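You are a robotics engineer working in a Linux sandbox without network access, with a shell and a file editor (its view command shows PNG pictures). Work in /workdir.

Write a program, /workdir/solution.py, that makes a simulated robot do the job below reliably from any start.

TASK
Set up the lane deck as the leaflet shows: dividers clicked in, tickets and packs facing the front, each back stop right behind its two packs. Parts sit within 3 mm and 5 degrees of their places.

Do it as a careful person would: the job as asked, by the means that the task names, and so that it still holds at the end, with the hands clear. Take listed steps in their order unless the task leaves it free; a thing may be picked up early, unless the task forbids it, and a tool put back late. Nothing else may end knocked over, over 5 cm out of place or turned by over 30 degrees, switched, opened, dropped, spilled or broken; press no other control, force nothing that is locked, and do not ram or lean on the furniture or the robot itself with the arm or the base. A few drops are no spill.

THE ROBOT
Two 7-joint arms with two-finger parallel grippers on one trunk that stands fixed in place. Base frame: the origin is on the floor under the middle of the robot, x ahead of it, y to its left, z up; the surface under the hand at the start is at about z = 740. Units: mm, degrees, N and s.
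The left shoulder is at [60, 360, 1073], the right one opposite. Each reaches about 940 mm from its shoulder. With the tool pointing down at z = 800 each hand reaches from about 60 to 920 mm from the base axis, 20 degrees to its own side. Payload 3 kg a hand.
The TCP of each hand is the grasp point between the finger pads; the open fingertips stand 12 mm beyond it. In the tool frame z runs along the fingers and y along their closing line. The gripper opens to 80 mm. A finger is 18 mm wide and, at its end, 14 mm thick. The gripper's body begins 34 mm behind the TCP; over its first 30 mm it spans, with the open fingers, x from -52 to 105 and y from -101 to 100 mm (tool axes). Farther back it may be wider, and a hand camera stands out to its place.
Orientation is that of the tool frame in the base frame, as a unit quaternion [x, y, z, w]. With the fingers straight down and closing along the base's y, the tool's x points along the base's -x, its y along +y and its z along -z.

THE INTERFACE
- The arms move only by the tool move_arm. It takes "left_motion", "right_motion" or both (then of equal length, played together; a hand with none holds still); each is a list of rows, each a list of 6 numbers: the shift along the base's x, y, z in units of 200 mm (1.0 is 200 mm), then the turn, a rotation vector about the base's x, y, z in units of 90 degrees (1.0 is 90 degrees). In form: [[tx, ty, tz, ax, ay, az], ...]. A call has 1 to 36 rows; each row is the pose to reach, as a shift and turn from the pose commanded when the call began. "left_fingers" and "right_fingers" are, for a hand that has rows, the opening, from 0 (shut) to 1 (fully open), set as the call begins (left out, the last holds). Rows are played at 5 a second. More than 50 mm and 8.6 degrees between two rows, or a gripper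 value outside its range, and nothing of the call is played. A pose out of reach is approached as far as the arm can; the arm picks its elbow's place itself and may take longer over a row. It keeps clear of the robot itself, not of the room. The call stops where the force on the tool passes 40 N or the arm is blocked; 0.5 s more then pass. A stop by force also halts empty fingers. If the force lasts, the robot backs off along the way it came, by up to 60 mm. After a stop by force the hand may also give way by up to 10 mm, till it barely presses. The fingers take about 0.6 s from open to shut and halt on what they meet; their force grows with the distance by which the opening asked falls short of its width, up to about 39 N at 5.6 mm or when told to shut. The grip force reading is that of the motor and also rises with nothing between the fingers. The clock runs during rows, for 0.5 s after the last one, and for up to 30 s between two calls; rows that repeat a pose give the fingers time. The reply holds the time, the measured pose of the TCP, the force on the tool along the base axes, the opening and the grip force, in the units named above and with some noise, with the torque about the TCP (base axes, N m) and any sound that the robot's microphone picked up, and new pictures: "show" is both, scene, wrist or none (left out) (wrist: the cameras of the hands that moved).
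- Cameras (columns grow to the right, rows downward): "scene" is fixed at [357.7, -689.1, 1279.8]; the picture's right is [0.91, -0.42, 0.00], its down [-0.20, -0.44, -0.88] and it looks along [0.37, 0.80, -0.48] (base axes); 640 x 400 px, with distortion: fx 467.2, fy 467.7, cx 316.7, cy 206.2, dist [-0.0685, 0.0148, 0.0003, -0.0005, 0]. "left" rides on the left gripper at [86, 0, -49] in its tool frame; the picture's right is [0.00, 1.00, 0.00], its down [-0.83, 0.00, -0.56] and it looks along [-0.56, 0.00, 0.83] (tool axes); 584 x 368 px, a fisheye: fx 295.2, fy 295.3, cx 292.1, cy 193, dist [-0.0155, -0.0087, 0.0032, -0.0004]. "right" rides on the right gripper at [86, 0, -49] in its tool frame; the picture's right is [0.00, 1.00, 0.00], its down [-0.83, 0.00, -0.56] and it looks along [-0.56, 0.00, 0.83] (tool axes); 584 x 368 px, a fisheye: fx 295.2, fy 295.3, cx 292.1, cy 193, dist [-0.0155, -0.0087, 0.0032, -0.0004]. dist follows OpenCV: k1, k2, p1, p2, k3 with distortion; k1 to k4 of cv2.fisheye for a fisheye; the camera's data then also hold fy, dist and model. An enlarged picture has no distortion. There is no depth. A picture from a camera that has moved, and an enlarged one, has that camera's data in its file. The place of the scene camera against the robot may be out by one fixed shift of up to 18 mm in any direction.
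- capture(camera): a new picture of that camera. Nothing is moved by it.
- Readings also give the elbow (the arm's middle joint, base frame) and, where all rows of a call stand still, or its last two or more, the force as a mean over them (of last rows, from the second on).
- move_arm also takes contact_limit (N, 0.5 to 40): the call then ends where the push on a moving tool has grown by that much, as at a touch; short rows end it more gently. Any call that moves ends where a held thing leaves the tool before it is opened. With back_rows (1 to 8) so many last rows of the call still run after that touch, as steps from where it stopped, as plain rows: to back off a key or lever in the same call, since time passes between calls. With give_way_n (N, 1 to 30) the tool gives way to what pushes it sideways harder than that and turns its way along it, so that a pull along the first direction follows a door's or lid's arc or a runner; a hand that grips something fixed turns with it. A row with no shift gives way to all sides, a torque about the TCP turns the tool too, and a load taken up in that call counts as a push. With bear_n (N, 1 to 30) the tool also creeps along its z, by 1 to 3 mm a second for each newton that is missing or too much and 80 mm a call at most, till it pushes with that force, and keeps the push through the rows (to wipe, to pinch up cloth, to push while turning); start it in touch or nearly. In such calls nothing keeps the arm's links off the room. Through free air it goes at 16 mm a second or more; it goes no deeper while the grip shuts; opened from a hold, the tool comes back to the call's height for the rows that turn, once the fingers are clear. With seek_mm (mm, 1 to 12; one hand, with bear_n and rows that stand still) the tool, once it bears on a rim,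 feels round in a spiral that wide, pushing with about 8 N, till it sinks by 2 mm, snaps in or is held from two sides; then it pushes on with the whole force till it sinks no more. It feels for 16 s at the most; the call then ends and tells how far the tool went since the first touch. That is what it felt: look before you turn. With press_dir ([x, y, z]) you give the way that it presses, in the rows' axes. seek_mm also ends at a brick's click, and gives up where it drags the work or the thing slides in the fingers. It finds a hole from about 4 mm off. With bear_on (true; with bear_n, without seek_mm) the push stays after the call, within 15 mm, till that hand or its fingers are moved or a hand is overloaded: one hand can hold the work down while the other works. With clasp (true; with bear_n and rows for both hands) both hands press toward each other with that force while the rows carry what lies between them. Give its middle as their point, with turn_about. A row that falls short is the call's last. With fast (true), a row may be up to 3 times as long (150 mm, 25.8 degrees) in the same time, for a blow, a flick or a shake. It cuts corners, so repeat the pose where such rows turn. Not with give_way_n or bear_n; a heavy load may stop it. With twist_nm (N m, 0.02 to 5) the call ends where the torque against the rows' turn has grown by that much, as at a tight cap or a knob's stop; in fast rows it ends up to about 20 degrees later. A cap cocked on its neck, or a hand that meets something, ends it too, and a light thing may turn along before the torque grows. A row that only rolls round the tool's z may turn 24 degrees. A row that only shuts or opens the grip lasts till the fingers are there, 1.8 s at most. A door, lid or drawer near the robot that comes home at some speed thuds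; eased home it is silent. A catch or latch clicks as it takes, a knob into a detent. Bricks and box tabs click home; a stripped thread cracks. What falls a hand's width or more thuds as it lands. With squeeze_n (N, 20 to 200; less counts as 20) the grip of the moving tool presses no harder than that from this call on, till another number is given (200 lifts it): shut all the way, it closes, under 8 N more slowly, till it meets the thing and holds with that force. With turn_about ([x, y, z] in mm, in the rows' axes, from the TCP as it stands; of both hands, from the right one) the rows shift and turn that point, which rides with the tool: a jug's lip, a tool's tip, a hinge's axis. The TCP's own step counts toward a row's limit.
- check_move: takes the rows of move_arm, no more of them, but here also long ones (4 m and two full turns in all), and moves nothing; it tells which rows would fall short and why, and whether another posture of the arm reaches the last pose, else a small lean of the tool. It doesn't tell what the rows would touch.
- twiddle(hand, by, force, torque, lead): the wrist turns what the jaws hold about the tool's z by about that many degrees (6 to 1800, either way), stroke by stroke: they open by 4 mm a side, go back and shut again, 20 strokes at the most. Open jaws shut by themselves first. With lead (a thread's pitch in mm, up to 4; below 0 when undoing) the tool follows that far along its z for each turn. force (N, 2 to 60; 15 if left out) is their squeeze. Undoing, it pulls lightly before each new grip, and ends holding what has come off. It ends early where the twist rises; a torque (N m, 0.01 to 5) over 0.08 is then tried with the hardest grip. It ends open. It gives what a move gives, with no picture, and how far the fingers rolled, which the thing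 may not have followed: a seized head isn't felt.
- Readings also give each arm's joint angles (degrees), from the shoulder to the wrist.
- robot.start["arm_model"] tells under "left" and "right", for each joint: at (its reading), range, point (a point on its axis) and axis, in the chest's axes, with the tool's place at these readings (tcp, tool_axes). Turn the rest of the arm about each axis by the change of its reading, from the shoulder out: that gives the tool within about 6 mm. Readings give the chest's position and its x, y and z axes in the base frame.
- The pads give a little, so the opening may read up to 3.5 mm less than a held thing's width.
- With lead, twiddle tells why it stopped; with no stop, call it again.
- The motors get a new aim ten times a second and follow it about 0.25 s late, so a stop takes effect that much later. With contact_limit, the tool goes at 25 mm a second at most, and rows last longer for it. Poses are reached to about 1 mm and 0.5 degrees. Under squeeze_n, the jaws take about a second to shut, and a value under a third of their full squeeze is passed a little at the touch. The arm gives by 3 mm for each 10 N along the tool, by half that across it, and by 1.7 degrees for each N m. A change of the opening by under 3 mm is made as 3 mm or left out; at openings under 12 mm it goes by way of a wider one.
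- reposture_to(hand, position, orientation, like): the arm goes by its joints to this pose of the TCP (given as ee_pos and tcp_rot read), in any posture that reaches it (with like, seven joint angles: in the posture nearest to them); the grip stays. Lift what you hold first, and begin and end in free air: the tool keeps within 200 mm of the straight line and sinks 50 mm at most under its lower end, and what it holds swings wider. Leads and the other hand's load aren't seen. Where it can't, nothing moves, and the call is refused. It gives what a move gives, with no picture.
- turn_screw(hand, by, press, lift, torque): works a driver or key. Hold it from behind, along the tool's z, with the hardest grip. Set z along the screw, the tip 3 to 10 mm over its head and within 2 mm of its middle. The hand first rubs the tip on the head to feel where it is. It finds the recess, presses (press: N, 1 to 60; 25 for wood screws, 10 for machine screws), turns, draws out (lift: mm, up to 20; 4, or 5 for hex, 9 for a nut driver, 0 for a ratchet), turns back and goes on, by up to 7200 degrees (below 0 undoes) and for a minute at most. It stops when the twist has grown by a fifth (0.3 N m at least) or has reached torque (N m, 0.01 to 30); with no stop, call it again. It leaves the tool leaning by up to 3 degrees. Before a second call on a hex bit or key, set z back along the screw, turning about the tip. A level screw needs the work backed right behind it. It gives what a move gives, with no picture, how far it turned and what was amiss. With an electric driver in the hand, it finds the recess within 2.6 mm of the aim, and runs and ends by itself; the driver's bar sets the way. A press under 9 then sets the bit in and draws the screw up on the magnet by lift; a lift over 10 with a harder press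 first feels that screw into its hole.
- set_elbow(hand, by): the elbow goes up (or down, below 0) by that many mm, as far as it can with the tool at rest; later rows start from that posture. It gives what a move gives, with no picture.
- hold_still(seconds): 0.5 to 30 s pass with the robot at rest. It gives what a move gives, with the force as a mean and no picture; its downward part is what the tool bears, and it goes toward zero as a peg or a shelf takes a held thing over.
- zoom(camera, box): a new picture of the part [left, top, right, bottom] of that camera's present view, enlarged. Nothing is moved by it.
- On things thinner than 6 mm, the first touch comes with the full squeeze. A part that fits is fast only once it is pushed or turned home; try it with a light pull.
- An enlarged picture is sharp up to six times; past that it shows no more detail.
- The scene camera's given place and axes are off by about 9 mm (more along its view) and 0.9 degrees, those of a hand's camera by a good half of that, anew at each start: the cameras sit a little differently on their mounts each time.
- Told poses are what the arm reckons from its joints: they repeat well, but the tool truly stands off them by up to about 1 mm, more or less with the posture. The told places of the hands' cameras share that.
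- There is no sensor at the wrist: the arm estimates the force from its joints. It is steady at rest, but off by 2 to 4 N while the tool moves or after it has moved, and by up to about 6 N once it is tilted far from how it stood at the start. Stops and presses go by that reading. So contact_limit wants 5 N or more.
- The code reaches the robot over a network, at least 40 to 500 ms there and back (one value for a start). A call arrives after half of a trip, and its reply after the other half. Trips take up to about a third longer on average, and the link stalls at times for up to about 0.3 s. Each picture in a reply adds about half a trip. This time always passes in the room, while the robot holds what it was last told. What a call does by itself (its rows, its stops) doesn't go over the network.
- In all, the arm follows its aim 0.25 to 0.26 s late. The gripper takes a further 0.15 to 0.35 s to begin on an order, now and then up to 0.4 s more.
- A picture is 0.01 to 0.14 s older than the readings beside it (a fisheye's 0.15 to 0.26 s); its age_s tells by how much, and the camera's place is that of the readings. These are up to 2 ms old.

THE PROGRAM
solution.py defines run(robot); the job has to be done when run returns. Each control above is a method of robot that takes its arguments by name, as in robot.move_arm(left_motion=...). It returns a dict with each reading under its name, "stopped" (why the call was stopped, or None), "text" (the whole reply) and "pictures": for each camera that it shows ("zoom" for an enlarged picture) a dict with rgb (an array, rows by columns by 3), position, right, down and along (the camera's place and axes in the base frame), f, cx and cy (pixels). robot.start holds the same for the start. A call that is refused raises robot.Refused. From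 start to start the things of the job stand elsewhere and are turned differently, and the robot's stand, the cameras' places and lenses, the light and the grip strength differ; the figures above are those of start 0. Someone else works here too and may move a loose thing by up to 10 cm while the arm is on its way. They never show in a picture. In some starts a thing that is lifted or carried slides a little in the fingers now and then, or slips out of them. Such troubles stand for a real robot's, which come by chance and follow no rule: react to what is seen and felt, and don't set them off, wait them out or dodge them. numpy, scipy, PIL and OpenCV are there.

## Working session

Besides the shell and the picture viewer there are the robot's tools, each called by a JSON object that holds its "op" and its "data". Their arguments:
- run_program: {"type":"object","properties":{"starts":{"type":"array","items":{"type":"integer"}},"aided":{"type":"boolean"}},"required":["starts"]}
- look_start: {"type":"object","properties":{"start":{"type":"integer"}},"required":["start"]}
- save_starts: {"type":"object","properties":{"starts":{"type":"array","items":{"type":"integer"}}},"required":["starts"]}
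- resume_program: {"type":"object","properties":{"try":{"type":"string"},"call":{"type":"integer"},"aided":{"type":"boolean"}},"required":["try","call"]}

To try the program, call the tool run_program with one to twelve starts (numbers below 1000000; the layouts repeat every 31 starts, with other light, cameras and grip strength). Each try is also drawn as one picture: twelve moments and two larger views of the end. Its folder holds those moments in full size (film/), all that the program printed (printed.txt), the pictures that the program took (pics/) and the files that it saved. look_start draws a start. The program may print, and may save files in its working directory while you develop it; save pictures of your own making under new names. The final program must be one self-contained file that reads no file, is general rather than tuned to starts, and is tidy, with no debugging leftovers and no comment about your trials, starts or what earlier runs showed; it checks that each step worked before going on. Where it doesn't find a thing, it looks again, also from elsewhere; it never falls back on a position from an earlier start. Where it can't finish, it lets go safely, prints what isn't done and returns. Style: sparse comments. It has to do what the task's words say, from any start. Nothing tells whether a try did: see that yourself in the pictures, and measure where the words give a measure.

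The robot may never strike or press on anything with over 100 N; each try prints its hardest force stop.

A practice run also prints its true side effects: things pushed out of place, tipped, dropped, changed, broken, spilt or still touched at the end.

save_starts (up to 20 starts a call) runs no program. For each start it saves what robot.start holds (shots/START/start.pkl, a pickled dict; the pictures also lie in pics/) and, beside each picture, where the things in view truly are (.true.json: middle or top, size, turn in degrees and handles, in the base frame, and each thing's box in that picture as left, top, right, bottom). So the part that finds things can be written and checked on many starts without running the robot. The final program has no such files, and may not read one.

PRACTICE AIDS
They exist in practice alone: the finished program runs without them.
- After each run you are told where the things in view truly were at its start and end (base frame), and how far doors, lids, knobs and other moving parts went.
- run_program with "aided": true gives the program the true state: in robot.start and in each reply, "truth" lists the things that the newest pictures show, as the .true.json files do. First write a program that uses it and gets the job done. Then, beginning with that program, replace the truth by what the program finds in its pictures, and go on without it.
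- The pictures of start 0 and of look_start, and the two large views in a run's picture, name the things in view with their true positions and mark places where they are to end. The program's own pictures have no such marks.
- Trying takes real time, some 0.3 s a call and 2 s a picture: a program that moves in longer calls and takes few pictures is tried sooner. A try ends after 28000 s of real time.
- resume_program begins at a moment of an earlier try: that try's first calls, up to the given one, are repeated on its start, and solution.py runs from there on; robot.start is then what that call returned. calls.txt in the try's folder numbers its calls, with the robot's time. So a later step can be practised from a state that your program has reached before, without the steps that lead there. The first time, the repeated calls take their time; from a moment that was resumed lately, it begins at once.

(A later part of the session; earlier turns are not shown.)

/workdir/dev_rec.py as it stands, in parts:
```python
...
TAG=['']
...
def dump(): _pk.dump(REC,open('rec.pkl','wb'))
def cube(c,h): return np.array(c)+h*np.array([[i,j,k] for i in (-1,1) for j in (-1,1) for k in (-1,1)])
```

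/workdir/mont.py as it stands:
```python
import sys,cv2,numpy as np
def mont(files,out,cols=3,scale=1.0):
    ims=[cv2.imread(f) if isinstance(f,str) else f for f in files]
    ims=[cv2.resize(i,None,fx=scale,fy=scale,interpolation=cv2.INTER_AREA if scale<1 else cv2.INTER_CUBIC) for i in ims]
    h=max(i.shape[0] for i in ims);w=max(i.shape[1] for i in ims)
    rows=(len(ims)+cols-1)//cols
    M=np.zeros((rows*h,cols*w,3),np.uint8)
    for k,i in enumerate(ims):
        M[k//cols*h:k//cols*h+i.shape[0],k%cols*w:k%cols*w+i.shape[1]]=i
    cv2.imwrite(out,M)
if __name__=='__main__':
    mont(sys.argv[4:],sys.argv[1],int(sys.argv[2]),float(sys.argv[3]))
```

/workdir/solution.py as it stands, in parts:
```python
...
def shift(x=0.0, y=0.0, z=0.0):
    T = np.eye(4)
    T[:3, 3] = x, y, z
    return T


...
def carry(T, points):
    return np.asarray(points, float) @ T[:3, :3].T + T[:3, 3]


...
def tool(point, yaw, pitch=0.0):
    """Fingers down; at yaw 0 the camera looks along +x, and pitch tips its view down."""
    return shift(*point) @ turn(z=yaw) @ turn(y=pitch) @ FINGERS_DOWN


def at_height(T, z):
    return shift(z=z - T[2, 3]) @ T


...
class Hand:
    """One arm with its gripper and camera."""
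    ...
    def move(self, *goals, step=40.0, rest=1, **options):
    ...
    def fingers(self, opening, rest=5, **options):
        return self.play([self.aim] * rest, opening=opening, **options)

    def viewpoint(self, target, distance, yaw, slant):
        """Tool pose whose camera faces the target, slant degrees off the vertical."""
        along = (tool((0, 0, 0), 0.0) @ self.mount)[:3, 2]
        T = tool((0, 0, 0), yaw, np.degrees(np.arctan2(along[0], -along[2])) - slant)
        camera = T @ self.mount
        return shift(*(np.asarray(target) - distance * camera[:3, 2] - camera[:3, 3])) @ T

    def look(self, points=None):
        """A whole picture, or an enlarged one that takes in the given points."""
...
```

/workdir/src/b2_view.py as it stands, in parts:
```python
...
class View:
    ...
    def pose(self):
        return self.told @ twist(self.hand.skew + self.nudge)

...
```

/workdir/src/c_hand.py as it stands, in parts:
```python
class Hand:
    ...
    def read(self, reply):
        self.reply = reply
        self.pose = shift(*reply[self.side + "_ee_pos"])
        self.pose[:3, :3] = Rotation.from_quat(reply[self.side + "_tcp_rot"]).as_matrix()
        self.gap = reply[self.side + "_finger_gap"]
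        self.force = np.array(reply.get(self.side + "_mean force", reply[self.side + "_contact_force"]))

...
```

```bash
cd /workdir && cat src/b2_view.py src/c_hand.py dev_rec.py exp.py off.py
```

```text
# ---------------------------------------------------------------- seeing

# Hue from, hue to, least and most saturation.
TINTS = {"blue": (208, 247, 0.33, 1.0), "violet": (249, 300, 0.25, 1.0), "green": (80, 160, 0.24, 1.0),
         "orange": (8, 31, 0.36, 1.0), "deep orange": (8, 28.5, 0.55, 1.0), "wood": (27.5, 44, 0.25, 0.66)}


class Thing:
    def __init__(self, kind, colour, pose):
        self.kind, self.colour, self.pose = kind, colour, pose

    @property
    def tint(self):
        return "deep orange" if self.kind is FENCE and self.colour == "orange" else self.colour

    @property
    def solid(self):
        return self.kind.shape, self.pose

    @property
    def middle(self):
        return carry(self.pose, self.kind.shape.middle)

    @property
    def upright(self):
        return self.pose[2, 2] > 0.9

    def corners(self, margin=0.0):
        points = carry(self.pose, self.kind.shape.corners)
        return (points[:, None] + box(*[(-margin, margin)] * 3)).reshape(-1, 3)

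    def moved(self, pose):
        return Thing(self.kind, self.colour, pose)

    def reversed(self):
        return self.moved(self.pose @ turn(z=180))

    def __str__(self):
        return f"{self.colour} {self.kind.name}"


class View:
    """A picture from a hand's camera; hands lists the grippers' solids at that moment."""

    def __init__(self, picture, hand, hands=()):
        self.picture, self.hand, self.hands = picture, hand, list(hands)
        self.told = told_pose(picture)
        self.nudge = np.zeros(6)
        self.size = np.array(picture["rgb"].shape[1::-1])
        rgb = cv2.GaussianBlur(picture["rgb"].astype(np.float32), (0, 0), 0.7)
        few = rgb[::4, ::4].reshape(-1, 3)
        plain = few[(np.ptp(few, axis=1) < 0.2 * few.max(1)) & (few.max(1) > 50) & (few.max(1) < 235)]
        grey = np.median(plain, axis=0) if len(plain) > 300 else np.ones(3)
        self.rgb = rgb * (grey.mean() / grey).astype(np.float32)
        self.masks = {}

    @property
    def pose(self):
        return self.told @ twist(self.hand.skew + self.nudge)

    def project(self, points):
        return lens(self.picture, carry(inv(self.pose), points))

    def shows(self, points, border=3.0):
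        uv = self.project(points)
        inside = ((uv > border) & (uv < self.size - 1 - border)).all(-1)
        ahead = unit(carry(inv(self.pose), points))[..., 2]
        return inside & (ahead > (0.56 if self.picture.get("model") == "fisheye" else 0.2))

    def sample(self, image, points):
        uv = self.project(points).astype(np.float32)
        flat = uv.reshape(len(uv), -1, 2)
        values = cv2.remap(image, flat[..., 0], flat[..., 1], cv2.INTER_LINEAR, borderMode=cv2.BORDER_REPLICATE)
        return values.reshape(uv.shape[:-1] + image.shape[2:])

    def scale(self, points):
        """Pixels for each mm at these points."""
        local = carry(inv(self.pose), points)
        far = np.linalg.norm(local, axis=-1) if self.picture.get("model") == "fisheye" else local[..., 2]
        return self.picture["f"] / np.maximum(far, 10.0)

    def hidden(self, points, solids, grown=1.0):
        hit = np.zeros(len(points), bool)
        for shape, pose in [*solids, *self.hands]:
            back = inv(pose)
            hit |= shape.crossed(carry(back, self.pose[:3, 3]), carry(back, points), 0.995, grown)
        return hit

    def mask(self, tint):
        if tint not in self.masks:
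            h, s, v = cv2.split(cv2.cvtColor(self.rgb / 255, cv2.COLOR_RGB2HSV))
            if tint == "white":
                floor = cv2.medianBlur(cv2.resize(np.uint8(np.clip(v, 0, 1) * 255), None, fx=0.25, fy=0.25), 45)
                found = (s < 0.2) & (v * 255 > 1.13 * cv2.resize(floor, tuple(self.size)))
            else:
                low, high, pale, deep = TINTS[tint]
                found = (h > low) & (h < high) & (s > pale) & (s <= deep) & (s * v > 0.045)
            self.masks[tint] = found.astype(np.float32)
        return self.masks[tint]

    def paint(self, thing):
        image = np.zeros(self.size[::-1], np.uint8)
        shape = thing.kind.shape
        for number, piece in enumerate(shape.pieces):
            uv = self.project(carry(thing.pose, np.vstack([piece, shape.point[shape.piece == number]])))
            cv2.fillConvexPoly(image, cv2.convexHull(np.int32(np.clip(uv, -2e3, 2e3) * 8)), 1, shift=3)
        return image > 0

    def edges(self, points, runs, outs, reach, tint):
        """Seeks the picture's edges beside model edges.

        Gives for each the normal of the plane through the camera and the edge found (camera axes),
        whether one was found, and whether the tint covers both sides, which hides it.
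        """
        across = unit(np.cross(runs, points - self.pose[:3, 3]))
        across *= np.where((across * outs).sum(1) < 0, -1.0, 1.0)[:, None]
        scale = self.scale(points)
        pitch = np.maximum(reach / 16.0, 0.35 / scale)
        steps = np.arange(-24, 25)[None, :] * pitch[:, None]
        grid = (points[:, None, None] + steps[:, :, None, None] * across[:, None, None]
                + np.linspace(-0.4, 0.4, 5)[None, None, :, None] * runs[:, None, None])
        blur = max(1.0, 0.8 / np.median(pitch * scale))
        slope = gaussian_filter1d(self.sample(self.rgb, grid).mean(2), blur, axis=1, order=1)
        strength = slope.mean(2) if tint == "hole" else np.sqrt((slope ** 2).mean(2))
        score, merged = strength * blur, np.zeros(len(points), bool)
        if tint in TINTS or tint == "white":
            share = self.sample(self.mask(tint), grid).mean(2)
            fall = -gaussian_filter1d(share, 2 * blur, axis=1, order=1) * 5 * blur
            score = score * np.clip(fall, 0, 1) * (fall > 0.3)
            merged = share[:, 16:40].mean(1) > 0.9
        limit = np.maximum(reach, 2.5 / scale)[:, None]
        score = np.where(np.abs(steps) <= limit, score * (1 - 0.4 * (steps / limit) ** 2), 0.0)
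        rows = np.arange(len(points))
        best = score[:, 3:-3].argmax(1) + 3
        found = score[rows, best] > 1.5
        best += strength[rows[:, None], best[:, None] + np.arange(-2, 3)].argmax(1) - 2
        a, b, c = (strength[rows, best + k] for k in (-1, 0, 1))
        found &= (b >= a) & (b >= c)
        offset = steps[rows, best] + pitch * np.clip(0.5 * (a - c) / (a - 2 * b + c - 1e-9), -1, 1)
        back = inv(self.pose)
        normal = unit(np.cross(runs @ back[:3, :3].T, carry(back, points + offset[:, None] * across)))
        return normal, found, merged


def outline(view, thing, solids, creases=False):
    """The model edges of a thing that should show in a view."""
    shape, pose = thing.solid
    eye = carry(inv(pose), view.pose[:3, 3])
    sight = unit(eye - shape.point)
    one, other = (sight * shape.one).sum(1), (sight * shape.other).sum(1)
    keep = (one > 0) != (other > 0)
    if creases:
        keep |= (one > 0.15) & (other > 0.15) & ((shape.one * shape.other).sum(1) < 0.5)
    keep &= np.linalg.norm(np.cross(unit(shape.run), sight), axis=1) > 0.25
    if thing.kind is PACK:
        x, y, z = shape.point.T
        keep &= ~((np.abs(x) < 27) & (np.abs(y) > 5) & (z > np.where(y < 0, 19, 3)) & (z < np.where(y < 0, 44, 24)))
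    index = np.nonzero(keep)[0]
    index = index[~shape.crossed(eye, shape.point[index], 2.0, 0.05, shape.piece[index])]
    points = carry(pose, shape.point[index])
    return index[view.shows(points) & ~view.hidden(points, solids)]


def measure(thing, views, solids, reach, tint):
    """For each view: model points, planes that they should lie in, spread, and edges in view."""
    shape, turned = thing.kind.shape, thing.pose[:3, :3].T
    marks = []
    for view in views:
        index = outline(view, thing, solids, creases=tint is None)
        if len(index):
            points = carry(thing.pose, shape.point[index])
            outs = (shape.one[index] + shape.other[index]) @ turned
            normal, found, merged = view.edges(points, shape.run[index] @ turned, outs, reach, tint)
            spread = np.hypot(thing.kind.rough, 0.4 / view.scale(points))
            marks.append((inv(view.pose), shape.point[index][found], normal[found], spread[found],
                          (found | ~merged).sum()))
    return marks


def misfit(marks, pose):
    return np.concatenate([np.zeros(0)] + [(carry(back @ pose, points) * normal).sum(1) / spread
                                           for back, points, normal, spread, _ in marks])


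def fit(thing, views, freedom, reaches, solids=(), tint="own", pivot=None):
    """Fits a thing's outline to the views; gives it, and the share of its outline that matches.

    freedom: spread of shifts and turns along the axes of pivot (by default, the base's at its middle).
    """
    tint = thing.tint if tint == "own" else tint
    pivot = shift(*thing.middle) if pivot is None else pivot
    local, freedom = inv(pivot) @ thing.pose, np.array(freedom, float)
    x, marks = np.zeros(6), []
    for reach in reaches:
        marks = measure(thing, views, solids, reach, tint)
        if sum(len(mark[1]) for mark in marks) < 6:
            return thing, 0.0
        loose = max(1.0, reach / (8 * np.median(np.concatenate([mark[3] for mark in marks]))))
        x = solve(lambda v: (misfit(marks, pivot @ twist(v) @ local) / loose, 2 * v / freedom), x, 1)
        thing = thing.moved(pivot @ twist(x) @ local)
    matched = np.exp(-0.5 * (misfit(marks, thing.pose) / 3.0) ** 2).sum()
    return thing, matched / max(sum(mark[4] for mark in marks), 15)


def ground(view, z, xs, ys, image):
    """The picture laid out on a level plane, and which cells of it the view shows."""
    cells = np.stack([*np.meshgrid(xs, ys, indexing="ij"), np.full((len(xs), len(ys)), z)], -1)
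    return view.sample(image, cells), view.shows(cells)


def spot_deck(view, z):
    """Rough pose of the deck from its pattern of dark holes, and the match from 0 to 1."""
    cell = 2.0
    xs, ys = np.arange(330, 950, cell), np.arange(-380, 520, cell)
    plan, shown = ground(view, z, xs, ys, np.log(view.rgb.mean(2) + 8))
    plan = np.where(shown, np.minimum(plan - cv2.GaussianBlur(plan, (0, 0), 8), 0.15), 0).astype(np.float32)
    plan = cv2.GaussianBlur(plan, (0, 0), 1.0)
    pattern = np.zeros((71, 137), np.float32)
    for middle in np.unique(RIMS[:, 9:], axis=0):
        rim = (RIMS[(RIMS[:, 9:] == middle).all(1), :2] + [74, 136]) / cell
        cv2.fillConvexPoly(pattern, cv2.convexHull(np.int32(rim[:, ::-1] * 8)), -1.0, shift=3)
    pattern = cv2.GaussianBlur(pattern - cv2.GaussianBlur(pattern, (0, 0), 8), (0, 0), 1.0)
    centre = np.array([len(xs), len(ys)]) / 2
    best = (-1.0, np.eye(4))
    for yaw in np.arange(-60, 61, 2.0):
        R = turn(z=yaw)[:2, :2]
        warp = np.c_[R, centre - R @ centre][::-1][:, [1, 0, 2]]
        turned = cv2.warpAffine(plan, warp, plan.shape[::-1], flags=cv2.INTER_LINEAR | cv2.WARP_INVERSE_MAP)
        power = cv2.matchTemplate(turned ** 2, np.ones_like(pattern), cv2.TM_CCORR)
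        match = cv2.matchTemplate(turned, pattern, cv2.TM_CCORR) / np.sqrt((power + 10) * (pattern ** 2).sum())
        at = np.unravel_index(match.argmax(), match.shape)
        if match[at] > best[0]:
            x, y = (R @ (np.add(at, [37, 68]) - centre) + centre) * cell + [xs[0], ys[0]]
            best = (match[at], shift(x, y, z) @ turn(z=yaw))
    return best[1], best[0]


def rim_marks(view, deck, reach, solids=(), rims=RIMS):
    points = carry(deck, rims[:, :3])
    rims = rims[view.shows(points) & ~view.hidden(points, solids, 2.0)]
    if not len(rims):
        return np.zeros((0, 3)), np.zeros((0, 3)), np.zeros(0)
    points = carry(deck, rims[:, :3])
    normal, found, _ = view.edges(points, rims[:, 3:6] @ deck[:3, :3].T, rims[:, 6:9] @ deck[:3, :3].T, reach, "hole")
    return rims[found, :3], normal[found], np.hypot(0.15, 0.3 / view.scale(points[found]))


def rim_misfit(camera, deck, marks):
    return (carry(inv(camera) @ deck, marks[0]) * marks[1]).sum(1) / marks[2]


SKEW = np.array([4.0, 4.0, 4.0, 0.5, 0.5, 0.5])
WOBBLE = np.array([0.3, 0.3, 0.3, 0.05, 0.05, 0.05])


def lock_on(view, deck, spread, reaches, solids=(), rims=RIMS):
    """Corrects one view's pose so that it shows the deck where it is; gives the share of rims that match."""
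    marks = None
    for reach in reaches:
        marks = rim_marks(view, deck, reach, solids, rims)
        if len(marks[0]) < 5:
            return 0.0
        loose = max(1.0, reach / 1.2)
        view.nudge = solve(lambda v: (rim_misfit(view.told @ twist(view.hand.skew + v), deck, marks) / loose,
                                      2 * v / spread), view.nudge, 1)
    return float((np.abs(rim_misfit(view.pose, deck, marks)) < 3).mean())


def calibrate(views, deck, rough):
    """Finds the deck's pose together with the mounting errors of the cameras that took the views."""
    hands = list({id(view.hand): view.hand for view in views}.values())
    marks, middle = [], deck
    for view in views:
        if rough and lock_on(view, deck, 3 * SKEW, (9, 6, 3, 1.5)) < 0.5:
            continue
        marks.append((view, rim_marks(view, deck, 1.2)))
    first = 4 + 6 * len(hands)

    def unpack(x):
        return middle @ shift(*x[:3]) @ turn(z=x[3]), x[4:first].reshape(-1, 6), x[first:].reshape(-1, 6)

    def residuals(x):
        pose, skews, nudges = unpack(x)
        errors = [rim_misfit(view.told @ twist(skews[hands.index(view.hand)] + nudge), pose, mark)
                  for (view, mark), nudge in zip(marks, nudges)]
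        return np.concatenate(errors), 2 * np.r_[(skews / SKEW).ravel(), (nudges / WOBBLE).ravel(),
                                                 (pose[2, 3] - TABLE_Z - DECK_HEIGHT) / 1.5]

    if len(marks) < 3:
        raise Trouble("the deck's holes do not show in the pictures")
    x = np.r_[np.zeros(4), np.ravel([hand.skew for hand in hands]),
              np.ravel([view.nudge for view, _ in marks])]
    deck, skews, nudges = unpack(solve(residuals, x, 3))
    for hand, skew in zip(hands, skews):
        hand.skew = skew
    for (view, _), nudge in zip(marks, nudges):
        view.nudge = nudge
    return deck, [view for view, _ in marks]


class Hand:
    """One arm with its gripper and camera."""

    def __init__(self, robot, side):
        self.robot, self.side = robot, side
        self.sign = 1.0 if side == "left" else -1.0
        self.read(robot.start)
        self.aim = self.pose
        self.optics = robot.start["pictures"][side]
        self.mount = inv(self.pose) @ told_pose(self.optics)
        self.skew = np.zeros(6)
        self.opening = self.gap

    def read(self, reply):
        self.reply = reply
        self.pose = shift(*reply[self.side + "_ee_pos"])
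        self.pose[:3, :3] = Rotation.from_quat(reply[self.side + "_tcp_rot"]).as_matrix()
        self.gap = reply[self.side + "_finger_gap"]
        self.force = np.array(reply.get(self.side + "_mean force", reply[self.side + "_contact_force"]))

    def yaw_of(self, T):
        """Yaw of a tool pose, unwound into the range that the wrist can turn through."""
        return wrap(heading(T[:3, 1]) - 90.0, -70.0 * self.sign)

    def path(self, start, goal, step):
        a, b = self.yaw_of(start), self.yaw_of(goal)
        lean_a, lean_b = turn(z=-a) @ start, turn(z=-b) @ goal
        lean = rotvec(lean_b @ inv(lean_a))
        way = goal[:3, 3] - start[:3, 3]
        n = int(max(1, np.ceil(np.linalg.norm(way) / step),
                    np.ceil(np.hypot(b - a, np.linalg.norm(lean)) / min(7.0, step / 3))))
        shares = np.arange(1, n + 1) / n
        if n > 1:
            shares = np.r_[0.4 / n, shares[:-1], 1 - 0.4 / n, 1.0]
        poses = []
        for s in shares:
            T = turn(z=a + s * (b - a)) @ turn(*(s * lean)) @ lean_a
            T[:3, 3] = start[:3, 3] + s * way
            poses.append(T)
        return poses

    def rows(self, poses):
        return [[*((T[:3, 3] - self.aim[:3, 3]) / 200.0).tolist(), *(rotvec(T @ inv(self.aim)) / 90.0).tolist()]
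                for T in poses]

    def play(self, poses, opening=None, **options):
        """One call of move_arm; gives the reason why it stopped, if it did."""
        options[self.side + "_motion"] = self.rows(poses)
        if opening is not None:
            self.opening = opening
            options[self.side + "_fingers"] = float(np.clip(opening / 80.0, 0.0, 1.0))
        self.read(self.robot.move_arm(**options))
        off, askew = apart(self.pose, poses[-1])
        self.aim = self.pose if self.reply["stopped"] or off > 1.5 or askew > 1.0 else poses[-1]
        return self.reply["stopped"]

    def move(self, *goals, step=40.0, rest=1, **options):
        poses = []
        for goal in goals:
            poses += self.path(poses[-1] if poses else self.aim, goal, step)
        poses += poses[-1:] * rest
        while poses:
            n = 0
            while n < min(36, len(poses)) and apart(self.aim, poses[n])[1] < 160.0:
                n += 1
            stopped = self.play(poses[:max(n, 1)], **options)
            if stopped:
                return stopped
            poses = poses[max(n, 1):]
        return None

    def fingers(self, opening, rest=5, **options):
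        return self.play([self.aim] * rest, opening=opening, **options)

    def viewpoint(self, target, distance, yaw, slant):
        """Tool pose whose camera faces the target, slant degrees off the vertical."""
        along = (tool((0, 0, 0), 0.0) @ self.mount)[:3, 2]
        T = tool((0, 0, 0), yaw, np.degrees(np.arctan2(along[0], -along[2])) - slant)
        camera = T @ self.mount
        return shift(*(np.asarray(target) - distance * camera[:3, 2] - camera[:3, 3])) @ T

    def look(self, points=None):
        """A whole picture, or an enlarged one that takes in the given points."""
        if points is None:
            return View(self.robot.capture(camera=self.side)["pictures"][self.side], self)
        height, width = self.optics["rgb"].shape[:2]
        uv = lens(self.optics, carry(inv(self.pose @ self.mount @ twist(self.skew)), points))
        low = np.clip(uv.min(0) - 6, 0, [width - 40, height - 40])
        high = np.clip(uv.max(0) + 6, low + 40, [width, height])
        box = [int(v) for v in (*low, *high)]
        return View(self.robot.zoom(camera=self.side, box=box)["pictures"]["zoom"], self)


import pickle as _pk
REC=[]
TAG=['']
_look=Hand.look
def _rlook(self,points=None):
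    v=_look(self,points)
    REC.append(dict(tag=TAG[0],side=self.side,pic=v.picture,pose=self.pose.copy(),gap=self.gap,skew=self.skew.copy(),mount=self.mount,truth=self.reply.get('truth')))
    return v
Hand.look=_rlook
def dump(): _pk.dump(REC,open('rec.pkl','wb'))
def cube(c,h): return np.array(c)+h*np.array([[i,j,k] for i in (-1,1) for j in (-1,1) for k in (-1,1)])
def run(robot):
    L,R=Hand(robot,'left'),Hand(robot,'right')
    L.skew=np.array([1.72,-2.43,3.77,0,0,0])
    def go(h,T):
        s=h.move(T); print(h.side,np.round(apart(h.pose,T),2),s,h.reply[h.side+'_joint angles'])
    print({k:v for k,v in robot.check_move(right_motion=R.rows([tool([950,65,1000],0,34)])).items()})
    go(L,tool([500,450,1080],0))
    TAG[0]='leaf'
    go(R,R.viewpoint([905,-245,812],260,0,60))
    R.look(); R.look(cube([905,-245,812],35))
    go(R,R.viewpoint([905,-245,812],330,25,45)); R.look()
    for name,c in (('peach',[478,-200,768]),('violet',[697,-318,768]),('aloe',[624,-177,768])):
        TAG[0]=name
        for az,el in [(-70,50),(-35,25),(0,50),(35,50),(70,15),(100,50),(135,35),(165,55),(200,25)]:
            go(R,R.viewpoint(c,240,az,el)); R.look(cube(c,32))
        go(R,tool([560,-250,1000],70))
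    TAG[0]='grip'
    go(L,tool([600,250,930],0))
    go(R,R.viewpoint([600,250,960],480,90,80)); R.look(cube([600,250,980],90));R.look(cube([600,250,935],30))
    go(L,tool([600,250,930],-90)); R.look(cube([600,250,980],90)); R.look(cube([600,250,935],40))
    L.fingers(10); print(L.reply['text']); R.look(cube([600,250,935],30)); L.look()
    for d in ([.3,0,0],[.3,0,0],[0,.5,0],[0,.5,0],[-1,0,0],[0,-1,0],[0,0,-1],[0,0,-20],[0,0,20]):
        L.move(shift(*d)@L.aim); print(d,np.round(L.pose[:3,3]-L.aim[:3,3],2),np.round(rotvec(L.pose@inv(L.aim)),2),L.force)
    dump()
import pickle,glob,json,time,sys,os
exec(''.join(open(f).read() for f in sorted(glob.glob('/workdir/src/*.py'))))
from mont import mont
np.set_printoptions(suppress=True,linewidth=170,precision=2)
class FH:
    def __init__(s,skew=None): s.skew=np.zeros(6) if skew is None else skew
def draw(view,things,k=1.0,pts=None):
    im=cv2.resize(view.picture['rgb'][:,:,::-1].copy(),None,fx=k,fy=k,interpolation=cv2.INTER_CUBIC)
    for t in things:
        i=outline(view,t,[o.solid for o in things if o is not t])
        for u,v in view.project(carry(t.pose,t.kind.shape.point[i])): cv2.circle(im,(int((u+.5)*k*8-4),int((v+.5)*k*8-4)),8,(0,255,255) if t.kind is not PACK else (255,255,0),-1,cv2.LINE_AA,3)
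    if pts is not None:
        for u,v in view.project(pts): cv2.circle(im,(int((u+.5)*k*8-4),int((v+.5)*k*8-4)),8,(0,0,255),-1,cv2.LINE_AA,3)
    return cv2.rotate(im,cv2.ROTATE_180)
```

View /workdir/start0/pics/000_scene.png

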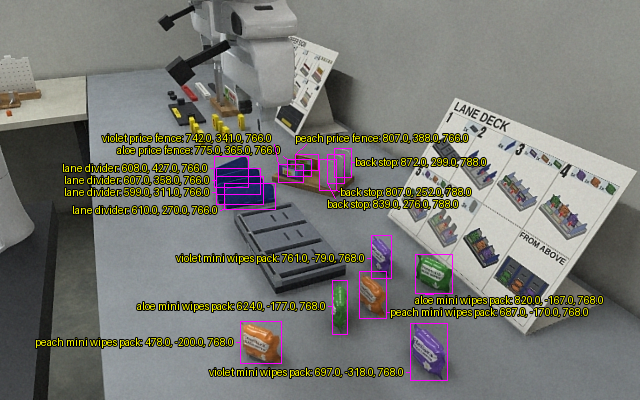

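```bash
cd /workdir && cat mont.py stats.py t1.py; ls shots/0 shots/0/pics; python3 -c "
import json,glob
for f in sorted(glob.glob('shots/0/pics/*true.json'))[:1]:
    print(f); print(open(f).read()[:5000])
"; ls runs/008_start0 runs/008_start0/*| head -40
```

```text
import sys,cv2,numpy as np
def mont(files,out,cols=3,scale=1.0):
    ims=[cv2.imread(f) if isinstance(f,str) else f for f in files]
    ims=[cv2.resize(i,None,fx=scale,fy=scale,interpolation=cv2.INTER_AREA if scale<1 else cv2.INTER_CUBIC) for i in ims]
    h=max(i.shape[0] for i in ims);w=max(i.shape[1] for i in ims)
    rows=(len(ims)+cols-1)//cols
    M=np.zeros((rows*h,cols*w,3),np.uint8)
    for k,i in enumerate(ims):
        M[k//cols*h:k//cols*h+i.shape[0],k%cols*w:k%cols*w+i.shape[1]]=i
    cv2.imwrite(out,M)
if __name__=='__main__':
    mont(sys.argv[4:],sys.argv[1],int(sys.argv[2]),float(sys.argv[3]))
import json,glob,pickle,numpy as np
for s in range(31):
    T={}
    for c in ('scene','left','right'):
        for t in json.load(open(f'shots/{s}/pics/000_{c}.true.json'))['things']:
            T[(t['name'],tuple(t['centre']))]=t
    d=pickle.load(open(f'shots/{s}/start.pkl','rb'))
    print('S',s,len(T),d['left_ee_pos'],d['right_ee_pos'],d['pictures']['scene']['position'])
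    if s<31:
      for key in ('divider','fence','stop','pack'):
        print('   ',key,' '.join(f"{k[0][:2]}({t['centre'][0]:.0f},{t['centre'][1]:.0f},{t['yaw']:.0f})" for k,t in sorted(T.items()) if key in k[0]))
    print('   other',[k for k in T if not any(q in k[0] for q in ('divider','fence','stop','pack'))], set(t['foot_top_z'][0] for t in T.values()))
from off import *
for s in range(31):
    d=pickle.load(open(f'shots/{s}/start.pkl','rb'));o=[]
    for c in ('left','right'):
        T,m=spot_deck(View(d['pictures'][c],FH()),768);o+=[T[0,3],T[1,3],heading(T[:,0]),m]
    print(s,np.array(o))
R=[r for r in pickle.load(open('rec0.pkl','rb')) if r['tag']=='deck']
H={'left':FH(),'right':FH()}
V=[View(r['zoom'],H[r['side']]) for i,r in enumerate(R) if r['zoom']['f']<700]
t=time.time()
deck,V=calibrate(V,shift(619,64,768)@turn(z=1),True);print(len(V),deck[:3,3],heading(deck[:,0]),H['left'].skew,H['right'].skew,time.time()-t)
deck,V=calibrate(V,deck,False);print(deck[:3,3],heading(deck[:,0]),H['left'].skew,H['right'].skew,np.std([v.nudge for v in V],0))
shots/0:
pics
start.pkl

shots/0/pics:
000_left.json
000_left.png
000_left.true.json
000_right.json
000_right.png
000_right.true.json
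000_scene.json
000_scene.png
000_scene.true.json
shots/0/pics/000_left.true.json
{"time_s": 0.0, "things": [{"name": "aloe price fence", "centre": [775.0, 365.0, 766.0], "size": [72.0, 4.0, 40.0], "yaw": -54.0, "tilt": 0, "foot_top_z": [746.0, 786.0], "box": [256, 198, 295, 233]}, {"name": "back stop", "centre": [807.0, 252.0, 788.0], "size": [46.0, 4.0, 84.0], "yaw": -54.0, "tilt": 0, "foot_top_z": [746.0, 830.0], "box": [192, 218, 222, 261]}, {"name": "aloe mini wipes pack", "centre": [624.0, -177.0, 768.0], "size": [72.0, 26.0, 56.0], "yaw": -116.0, "tilt": 0, "foot_top_z": [740.0, 796.0], "box": [-9, 132, 28, 162]}, {"name": "aloe mini wipes pack", "centre": [820.0, -167.0, 768.0], "size": [72.0, 26.0, 56.0], "yaw": -66.0, "tilt": 0, "foot_top_z": [740.0, 796.0], "box": [32, 214, 56, 239]}, {"name": "peach price fence", "centre": [807.0, 388.0, 766.0], "size": [72.0, 4.0, 40.0], "yaw": -54.0, "tilt": 0, "foot_top_z": [746.0, 786.0], "box": [272, 214, 311, 247]}, {"name": "back stop", "centre": [839.0, 276.0, 788.0], "size": [46.0, 4.0, 84.0], "yaw": -54.0, "tilt": 0, "foot_top_z": [746.0, 830.0], "box": [209, 233, 237, 275]}, {"name": "peach mini wipes pack", "centre": [687.0, -170.0, 768.0], "size": [72.0, 26.0, 56.0], "yaw": -86.0, "tilt": 0, "foot_top_z": [740.0, 796.0], "box": [6, 162, 36, 185]}, {"name": "peach mini wipes pack", "centre": [478.0, -200.0, 768.0], "size": [72.0, 26.0, 56.0], "yaw": -54.0, "tilt": 0, "foot_top_z": [740.0, 796.0], "box": [-24, 64, 1, 101]}, {"name": "violet price fence", "centre": [742.0, 341.0, 766.0], "size": [72.0, 4.0, 40.0], "yaw": -54.0, "tilt": 0, "foot_top_z": [746.0, 786.0], "box": [240, 180, 279, 217]}, {"name": "back stop", "centre": [872.0, 299.0, 788.0], "size": [46.0, 4.0, 84.0], "yaw": -54.0, "tilt": 0, "foot_top_z":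 [746.0, 830.0], "box": [226, 246, 253, 287]}, {"name": "violet mini wipes pack", "centre": [761.0, -79.0, 768.0], "size": [72.0, 26.0, 56.0], "yaw": -92.0, "tilt": 0, "foot_top_z": [740.0, 796.0], "box": [40, 194, 76, 217]}, {"name": "violet mini wipes pack", "centre": [697.0, -318.0, 768.0], "size": [72.0, 26.0, 56.0], "yaw": -85.0, "tilt": 0, "foot_top_z": [740.0, 796.0], "box": [-19, 170, 4, 189]}, {"name": "lane divider", "centre": [610.0, 270.0, 766.0], "size": [14.0, 118.0, 52.0], "yaw": -96.0, "tilt": 0, "foot_top_z": [740.0, 792.0], "box": [190, 67, 216, 158]}, {"name": "lane divider", "centre": [599.0, 311.0, 766.0], "size": [14.0, 118.0, 52.0], "yaw": -86.0, "tilt": 0, "foot_top_z": [740.0, 792.0], "box": [215, 57, 247, 150]}, {"name": "lane divider", "centre": [607.0, 358.0, 766.0], "size": [14.0, 118.0, 52.0], "yaw": -82.0, "tilt": 0, "foot_top_z": [740.0, 792.0], "box": [253, 62, 281, 155]}, {"name": "lane divider", "centre": [608.0, 427.0, 766.0], "size": [14.0, 118.0, 52.0], "yaw": -62.0, "tilt": 0, "foot_top_z": [740.0, 792.0], "box": [295, 65, 342, 151]}]}
runs/008_start0/calls.txt
runs/008_start0/film.png
runs/008_start0/printed.txt
runs/008_start0/rec.pkl
runs/008_start0/solution.py

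runs/008_start0:
calls.txt
film
film.png
pics
printed.txt
rec.pkl
solution.py

runs/008_start0/film:
00_0s.png
01_13s.png
02_24s.png
03_34s.png
04_45s.png
05_56s.png
06_67s.png
07_78s.png
08_89s.png
09_99s.png
10_114s.png
11_126s.png

runs/008_start0/pics:
000_left.json
000_left.png
000_right.json
000_right.png
000_scene.json
000_scene.png
004_right.json
004_right.png
006_zoom.json
006_zoom.png
```

```bash
cd /workdir && cat > exp.py <<'EOF'
def run(robot):
    np.set_printoptions(suppress=True,linewidth=170,precision=2)
    L,R=Hand(robot,'left'),Hand(robot,'right')
    L.skew=np.array([1.64,-2.46,3.59,.15,.04,.17]);R.skew=np.array([-.21,2.65,-1.35,-.25,-.12,.49])
    deck=shift(623.4,59.0,768.05)
    def st(h,t): 
        r=h.reply; print(t,h.pose[:3,3],'gap',h.gap,'F',h.force,'grip',r[h.side+'_gripper_force'],'|',r['stopped'],'|',{k:v for k,v in r.items() if 'sound' in k or 'heard' in k})
    def pick(h,p,yaw,op,**o):
        h.move(tool([p[0],p[1],900],yaw),opening=op); h.move(tool(p,yaw),step=20,contact_limit=10); st(h,'down')
        h.fingers(0,rest=7,**o); st(h,'grip'); h.move(tool([p[0],p[1],900],yaw),step=25); st(h,'lift')
    R.move(R.viewpoint([623,-61,790],330,55,60))
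    pick(L,[610,270,780],-6,22)
    print(L.reply['text'])
    g=carry(deck,[0,-120,0])
    L.move(tool(g+[0,0,100],0),tool(g+[0,0,48],0)); st(L,'hover')
    TAG[0]='div';R.look(cube(g+[0,0,30],62)); L.look()
    L.move(tool(g+[0,0,20],0),step=4,contact_limit=6); st(L,'touch'); print(L.reply['text'])
    R.look(cube(g+[0,0,30],62))
    for k in range(3):
        L.move(shift(z=-10)@L.pose,step=2,contact_limit=12); st(L,'push'); print(L.reply['text'][:300])
    R.look(cube(g+[0,0,30],62))
    L.fingers(22); st(L,'open'); L.move(at_height(L.aim,900)); R.look(cube(g+[0,0,30],62))
    # fence
    pick(L,[742,341,777],-54,20)
    g=carry(deck,[-68,-80,0])
    L.move(tool(g+[0,0,120],-90),tool(g+[0,0,42],-90)); st(L,'hover')
    TAG[0]='fence';R.look(cube(g+[0,0,20],42)); L.look()
    L.move(tool(g+[0,0,10],-90),step=4,contact_limit=6); st(L,'touch')
    L.move(shift(z=-10)@L.pose,step=2,contact_limit=12); st(L,'push')
    L.fingers(20); st(L,'open'); L.move(at_height(L.aim,900)); R.look(cube(g+[0,0,20],42))
    # stop
    pick(L,[807,252,827],-54,20)
    g=carry(deck,[0,0,0])
    L.move(tool(g+[0,0,150],-90),tool(g+[0,0,90],-90)); st(L,'hover')
    TAG[0]='stop';R.look(cube(g+[0,0,40],52)); L.look()
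    L.move(tool(g+[0,0,50],-90),step=4,contact_limit=6); st(L,'touch')
    L.move(shift(z=-10)@L.pose,step=2,contact_limit=12); st(L,'push')
    L.fingers(20); st(L,'open'); L.move(at_height(L.aim,950)); R.look(cube(g+[0,0,40],52))
    R.move(tool([560,-250,1000],70))
    L.move(tool([600,300,1000],-60),L.viewpoint([590,-21,790],330,-120,50))
    # pack
    pick(R,[697,-318,787],95,44,squeeze_n=20)
    g=carry(deck,[-46,-80,0])
    R.move(tool(g+[0,0,130],90),tool(g+[0,0,95],90)); st(R,'hover')
    TAG[0]='pack';L.look(cube(g+[0,0,60],52)); R.look()
    R.move(tool(g+[0,0,40],90),step=4,contact_limit=6); st(R,'touch'); L.look(cube(g+[0,0,30],52))
    R.fingers(32); st(R,'open'); R.move(at_height(R.aim,950),step=20); L.look(cube(g+[0,0,30],52))
    dump()
EOF
cat > mk.sh <<'EOF'
#!/bin/bash
cd /workdir; cat src/*.py dev_rec.py ${1:-exp.py} > solution.py; python3 -m py_compile solution.py
EOF
chmod +x mk.sh; ./mk.sh
```

```text
(no output)
```

{"op": "run_program", "data": {"starts": [0], "aided": true}}

```text
start 0: the program ran to its end; ended at 112 s after 55 calls; force stops 0; side effects: none; picture: runs/009_start0/film.png
truly, at the start (base frame, mm): aloe price fence middle [775.0, 365.0, 766.0], turned -54.0 degrees; back stop middle [807.0, 252.0, 788.0], turned -54.0 degrees; aloe mini wipes pack middle [624.0, -177.0, 768.0], turned -116.0 degrees; aloe mini wipes pack middle [820.0, -167.0, 768.0], turned -66.0 degrees; peach price fence middle [807.0, 388.0, 766.0], turned -54.0 degrees; back stop middle [839.0, 276.0, 788.0], turned -54.0 degrees; peach mini wipes pack middle [687.0, -170.0, 768.0], turned -86.0 degrees; peach mini wipes pack middle [478.0, -200.0, 768.0], turned -54.0 degrees; violet price fence middle [742.0, 341.0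, 766.0], turned -54.0 degrees; back stop middle [872.0, 299.0, 788.0], turned -54.0 degrees; violet mini wipes pack middle [761.0, -79.0, 768.0], turned -92.0 degrees; violet mini wipes pack middle [697.0, -318.0, 768.0], turned -85.0 degrees; lane divider middle [610.0, 270.0, 766.0], turned -96.0 degrees; lane divider middle [599.0, 311.0, 766.0], turned -86.0 degrees; lane divider middle [607.0, 358.0, 766.0], turned -82.0 degrees; lane divider middle [608.0, 427.0, 766.0], turned -62.0 degrees
truly, at the end (base frame, mm): aloe price fence middle [773.0, 364.0, 766.0], turned -54.0 degrees; back stop middle [620.0, 59.0, 800.0], turned -91.0 degrees; aloe mini wipes pack middle [624.0, -177.0, 768.0], turned -116.0 degrees; aloe mini wipes pack middle [820.0, -167.0, 768.0], turned -66.0 degrees; peach price fence middle [805.0, 388.0, 766.0], turned -54.0 degrees; back stop middle [837.0, 275.0, 788.0], turned -54.0 degrees; peach mini wipes pack middle [687.0, -170.0, 768.0], turned -86.0 degrees; peach mini wipes pack middle [478.0, -200.0, 768.0], turned -54.0 degrees; violet price fence middle [549.0, -20.0, 778.0], turned -91.0 degrees; back stop middle [870.0, 298.0, 788.0], turned -54.0 degrees; violet mini wipes pack middle [761.0, -79.0, 768.0], turned -92.0 degrees; violet mini wipes pack middle [698.0, -319.0, 768.0], turned -85.0 degrees; lane divider middle [617.0, -61.0, 784.0], turned -92.0 degrees; lane divider middle [599.0, 311.0, 766.0], turned -86.0 degrees; lane divider middle [607.0, 358.0, 766.0], turned -82.0 degrees; lane divider middle [608.0, 427.0, 766.0], turned -62.0 degrees
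t_force: [-0.5, 2.1, -1.0]
left_wrist_torque: [-0.13, -0.11, 0.09]
left_finger_gap: 3.1
left_gripper_force: 39.3
left_joint angles: [30.2, 48.1, 7.8, 88.2, -8.2, 44.4, 41.3]
left_elbow: [305.1, 204.9, 12
open [623.3 -61.2 798.5] gap 22.1 F [-0.3   2.13 -0.75] grip 0.0 | None | {}
down [741.4 340.2 777.4] gap 19.0 F [ 0.4  1.4 -0.2] grip 0.2 | None | {}
grip [741.4 340.2 777.5] gap 4.1 F [0.35 2.05 0.26] grip 38.9 | None | {}
lift [741.5 340.6 899.8] gap 4.1 F [ 0.5  0.8 -1.9] grip 38.8 | None | {}
hover [554.7 -22.3 809.9] gap 4.1 F [-0.1 -0.1  0.5] grip 39.1 | None | {}
touch [555.7 -21.1 789.2] gap 4.1 F [ 0.2  1.8 -0.1] grip 38.9 | stopped in row 8 (left hand): the force on the tool changed by as much as was asked; the commanded pose now lies on the row's line, as far along as the tool got | {}
push [555.7 -21.1 789.1] gap 4.1 F [0.1 1.7 0. ] grip 38.9 | stopped in row 5 (left hand): the force on the tool changed by as much as was asked; the commanded pose now lies on the row's line, as far along as the tool got | {}
open [555.4 -22.1 789.3] gap 20.1 F [ 0.84  0.79 -0.57] grip 0.0 | None | {}
down [806.2 251.1 827.1] gap 20.1 F [0.4 1.4 0.4] grip 0.1 | None | {}
grip [806.1 251.1 827.1] gap 3.1 F [0.19 1.28 0.52] grip 38.8 | None | {}
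lift [805.5 251.4 900. ] gap 3.1 F [-0.2  0.4 -0.2] grip 38.9 | None | {}
hover [624.1  59.1 858.2] gap 3.1 F [-0.4  1.4 -0.6] grip 38.3 | None | {}
touch [624.4  59.2 839.1] gap 3.1 F [-0.3  1.4 -0.1] grip 39.4 | stopped in row 8 (left hand): the force on the tool changed by as much as was asked; the commanded pose now lies on the row's line, as far along as the tool got | {}
push [624.6  59.1 839.1] gap 3.1 F [-0.3  1.9 -0.2] grip 39.4 | stopped in row 6 (left hand): the force on the tool changed by as much as was asked; the commanded pose now lies on the row's line, as far along as the tool got | {}
open [624.6  59.1 839.1] gap 20.1 F [-0.13  1.63 -0.48] grip 0.0 | None | {}
down [ 696.2 -317.6  786.9] gap 43.9 F [ 0.6  1.4 -0.1] grip 0.0 | None | {}
grip [ 696.1 -317.5  787. ] gap 25.5 F [0.55 1.36 0.  ] grip 19.3 | None | {}
lift [ 696.3 -317.7  850.9] gap 15.6 F [ 0.7 -0.2 -1.5] grip 0.1 | stopped in row 4 (right hand): the held thing left the tool; the commanded pose is now the measured one | {}
hover [577.5 -20.9 862.7] gap 0.0 F [-0.5  1.1 -1. ] grip 12.1 | None | {}
touch [577.5 -21.1 807.8] gap 0.0 F [ 0.3  0.7 -1.3] grip 12.1 | None | {}
open [580. -21. 809.] gap 31.3 F [ 5.    1.59 -1.47] grip 0.2 | None | {}
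```

```bash
cd /workdir && grep -v -E '^(right_|left_|chest)' runs/009_start0/printed.txt | cut -c1-400
```

```text
down [609.7 269.9 780.4] gap 21.4 F [-0.4  0.6 -0.2] grip 0.1 | None | {}
grip [609.7 270.  780.5] gap 3.1 F [ 0.39  1.05 -0.53] grip 39.4 | None | {}
lift [609.2 270.1 900.2] gap 3.1 F [ 0.4  0.7 -0.4] grip 38.8 | None | {}
time_s: 15.6
left joints allow a turn about the tool's z of: [250.0, -120.0]
hover [622.7 -60.2 816.3] gap 3.1 F [-0.5 -0.5 -0.9] grip 39.0 | None | {}
touch [623.5 -60.7 800. ] gap 3.1 F [0.3 1.3 0.4] grip 39.6 | stopped in row 7 (left hand): the force on the tool changed by as much as was asked; the commanded pose now lies on the row's line, as far along as the tool got | {}
time_s: 21.7
left joints allow a turn about the tool's z of: [270.0, -100.0]
stopped in row 7 (left hand): the force on the tool changed by as much as was asked; the commanded pose now lies on the row's line, as far along as the tool got
push [624.1 -60.7 799.9] gap 3.1 F [-0.4  1.4  1.2] grip 39.0 | stopped in row 5 (left hand): the force on the tool changed by as much as was asked; the commanded pose now lies on the row's line, as far along as the tool got | {}
time_s: 23.6
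push [623.8 -60.3 798.7] gap 3.1 F [ 0.2  1.4 -2.8] grip 39.1 | stopped in row 6 (left hand): the force on the tool changed by as much as was asked; the commanded pose now lies on the row's line, as far along as the tool got | {'heard': 'snap'}
time_s: 25.4
push [623.8 -60.3 798.7] gap 3.1 F [-0.5  2.1 -1. ] grip 39.3 | stopped in row 5 (left hand): the force on the tool changed by as much as was asked; the commanded pose now lies on the row's line, as far along as the tool got | {}
time_s: 27.1
open [623.3 -61.2 798.5] gap 22.1 F [-0.3   2.13 -0.75] grip 0.0 | None | {}
down [741.4 340.2 777.4] gap 19.0 F [ 0.4  1.4 -0.2] grip 0.2 | None | {}
grip [741.4 340.2 777.5] gap 4.1 F [0.35 2.05 0.26] grip 38.9 | None | {}
lift [741.5 340.6 899.8] gap 4.1 F [ 0.5  0.8 -1.9] grip 38.8 | None | {}
hover [554.7 -22.3 809.9] gap 4.1 F [-0.1 -0.1  0.5] grip 39.1 | None | {}
touch [555.7 -21.1 789.2] gap 4.1 F [ 0.2  1.8 -0.1] grip 38.9 | stopped in row 8 (left hand): the force on the tool changed by as much as was asked; the commanded pose now lies on the row's line, as far along as the tool got | {}
push [555.7 -21.1 789.1] gap 4.1 F [0.1 1.7 0. ] grip 38.9 | stopped in row 5 (left hand): the force on the tool changed by as much as was asked; the commanded pose now lies on the row's line, as far along as the tool got | {}
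open [555.4 -22.1 789.3] gap 20.1 F [ 0.84  0.79 -0.57] grip 0.0 | None | {}
down [806.2 251.1 827.1] gap 20.1 F [0.4 1.4 0.4] grip 0.1 | None | {}
grip [806.1 251.1 827.1] gap 3.1 F [0.19 1.28 0.52] grip 38.8 | None | {}
lift [805.5 251.4 900. ] gap 3.1 F [-0.2  0.4 -0.2] grip 38.9 | None | {}
hover [624.1  59.1 858.2] gap 3.1 F [-0.4  1.4 -0.6] grip 38.3 | None | {}
touch [624.4  59.2 839.1] gap 3.1 F [-0.3  1.4 -0.1] grip 39.4 | stopped in row 8 (left hand): the force on the tool changed by as much as was asked; the commanded pose now lies on the row's line, as far along as the tool got | {}
push [624.6  59.1 839.1] gap 3.1 F [-0.3  1.9 -0.2] grip 39.4 | stopped in row 6 (left hand): the force on the tool changed by as much as was asked; the commanded pose now lies on the row's line, as far along as the tool got | {}
open [624.6  59.1 839.1] gap 20.1 F [-0.13  1.63 -0.48] grip 0.0 | None | {}
down [ 696.2 -317.6  786.9] gap 43.9 F [ 0.6  1.4 -0.1] grip 0.0 | None | {}
grip [ 696.1 -317.5  787. ] gap 25.5 F [0.55 1.36 0.  ] grip 19.3 | None | {}
lift [ 696.3 -317.7  850.9] gap 15.6 F [ 0.7 -0.2 -1.5] grip 0.1 | stopped in row 4 (right hand): the held thing left the tool; the commanded pose is now the measured one | {}
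hover [577.5 -20.9 862.7] gap 0.0 F [-0.5  1.1 -1. ] grip 12.1 | None | {}
touch [577.5 -21.1 807.8] gap 0.0 F [ 0.3  0.7 -1.3] grip 12.1 | None | {}
open [580. -21. 809.] gap 31.3 F [ 5.    1.59 -1.47] grip 0.2 | None | {}
```

View /workdir/runs/009_start0/film.png

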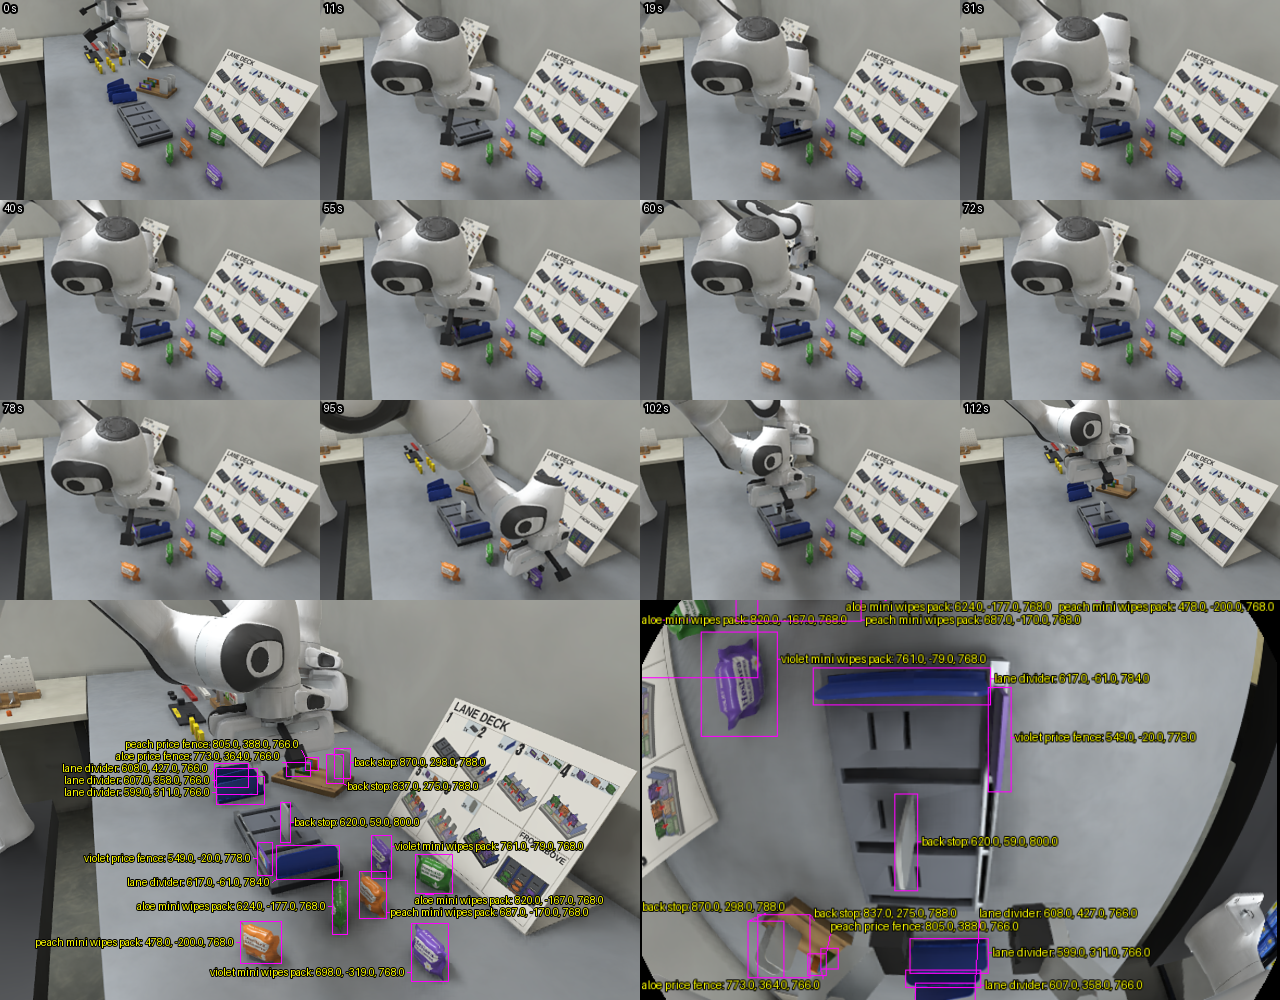

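```bash
cd /workdir && cat > exp.py <<'EOF'
def run(robot):
    np.set_printoptions(suppress=True,linewidth=170,precision=2)
    L,R=Hand(robot,'left'),Hand(robot,'right')
    L.skew=np.array([1.64,-2.46,3.59,.15,.04,.17]);R.skew=np.array([-.21,2.65,-1.35,-.25,-.12,.49])
    deck=shift(623.4,59.0,768.05)
    def st(h,t): 
        r=h.reply; print(t,h.pose[:3,3],'gap',h.gap,'F',h.force,'grip',r[h.side+'_gripper_force'],'|',(r['stopped'] or '')[:60],'|',r.get('heard'))
    L.move(tool([560,350,1000],-60))
    for p,yaw,z in (([697,-318],95,47),([697,-318],95,47),([478,-200],126,47),([478,-200],126,50),([478,-200],126,53),([478,-200],126,56),([624,-177],64,44),([624,-177],64,40),([624,-177],64,48)):
        print('---',p,z)
        R.move(tool([*p,900],yaw),opening=44); R.move(tool([*p,740+z],yaw),step=20,contact_limit=10)
        R.fingers(0,rest=8,squeeze_n=20); st(R,'grip')
        TAG[0]='g%d'%z; R.look(cube([*p,770],40))
        s=R.move(tool([*p,880],yaw),step=25); st(R,'lift')
        if s: continue
        R.look(cube([*p,880-z+28],40))
        s=R.move(tool([p[0]-50,p[1]+60,900],yaw-30),tool([*p,880],yaw),tool([*p,750+z],yaw)); st(R,'carried')
        if s: continue
        R.move(tool([*p,730+z],yaw),step=3,contact_limit=5); st(R,'set')
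        R.fingers(44); R.move(tool([*p,900],yaw))
    dump()
EOF
./mk.sh
```

```text
(no output)
```

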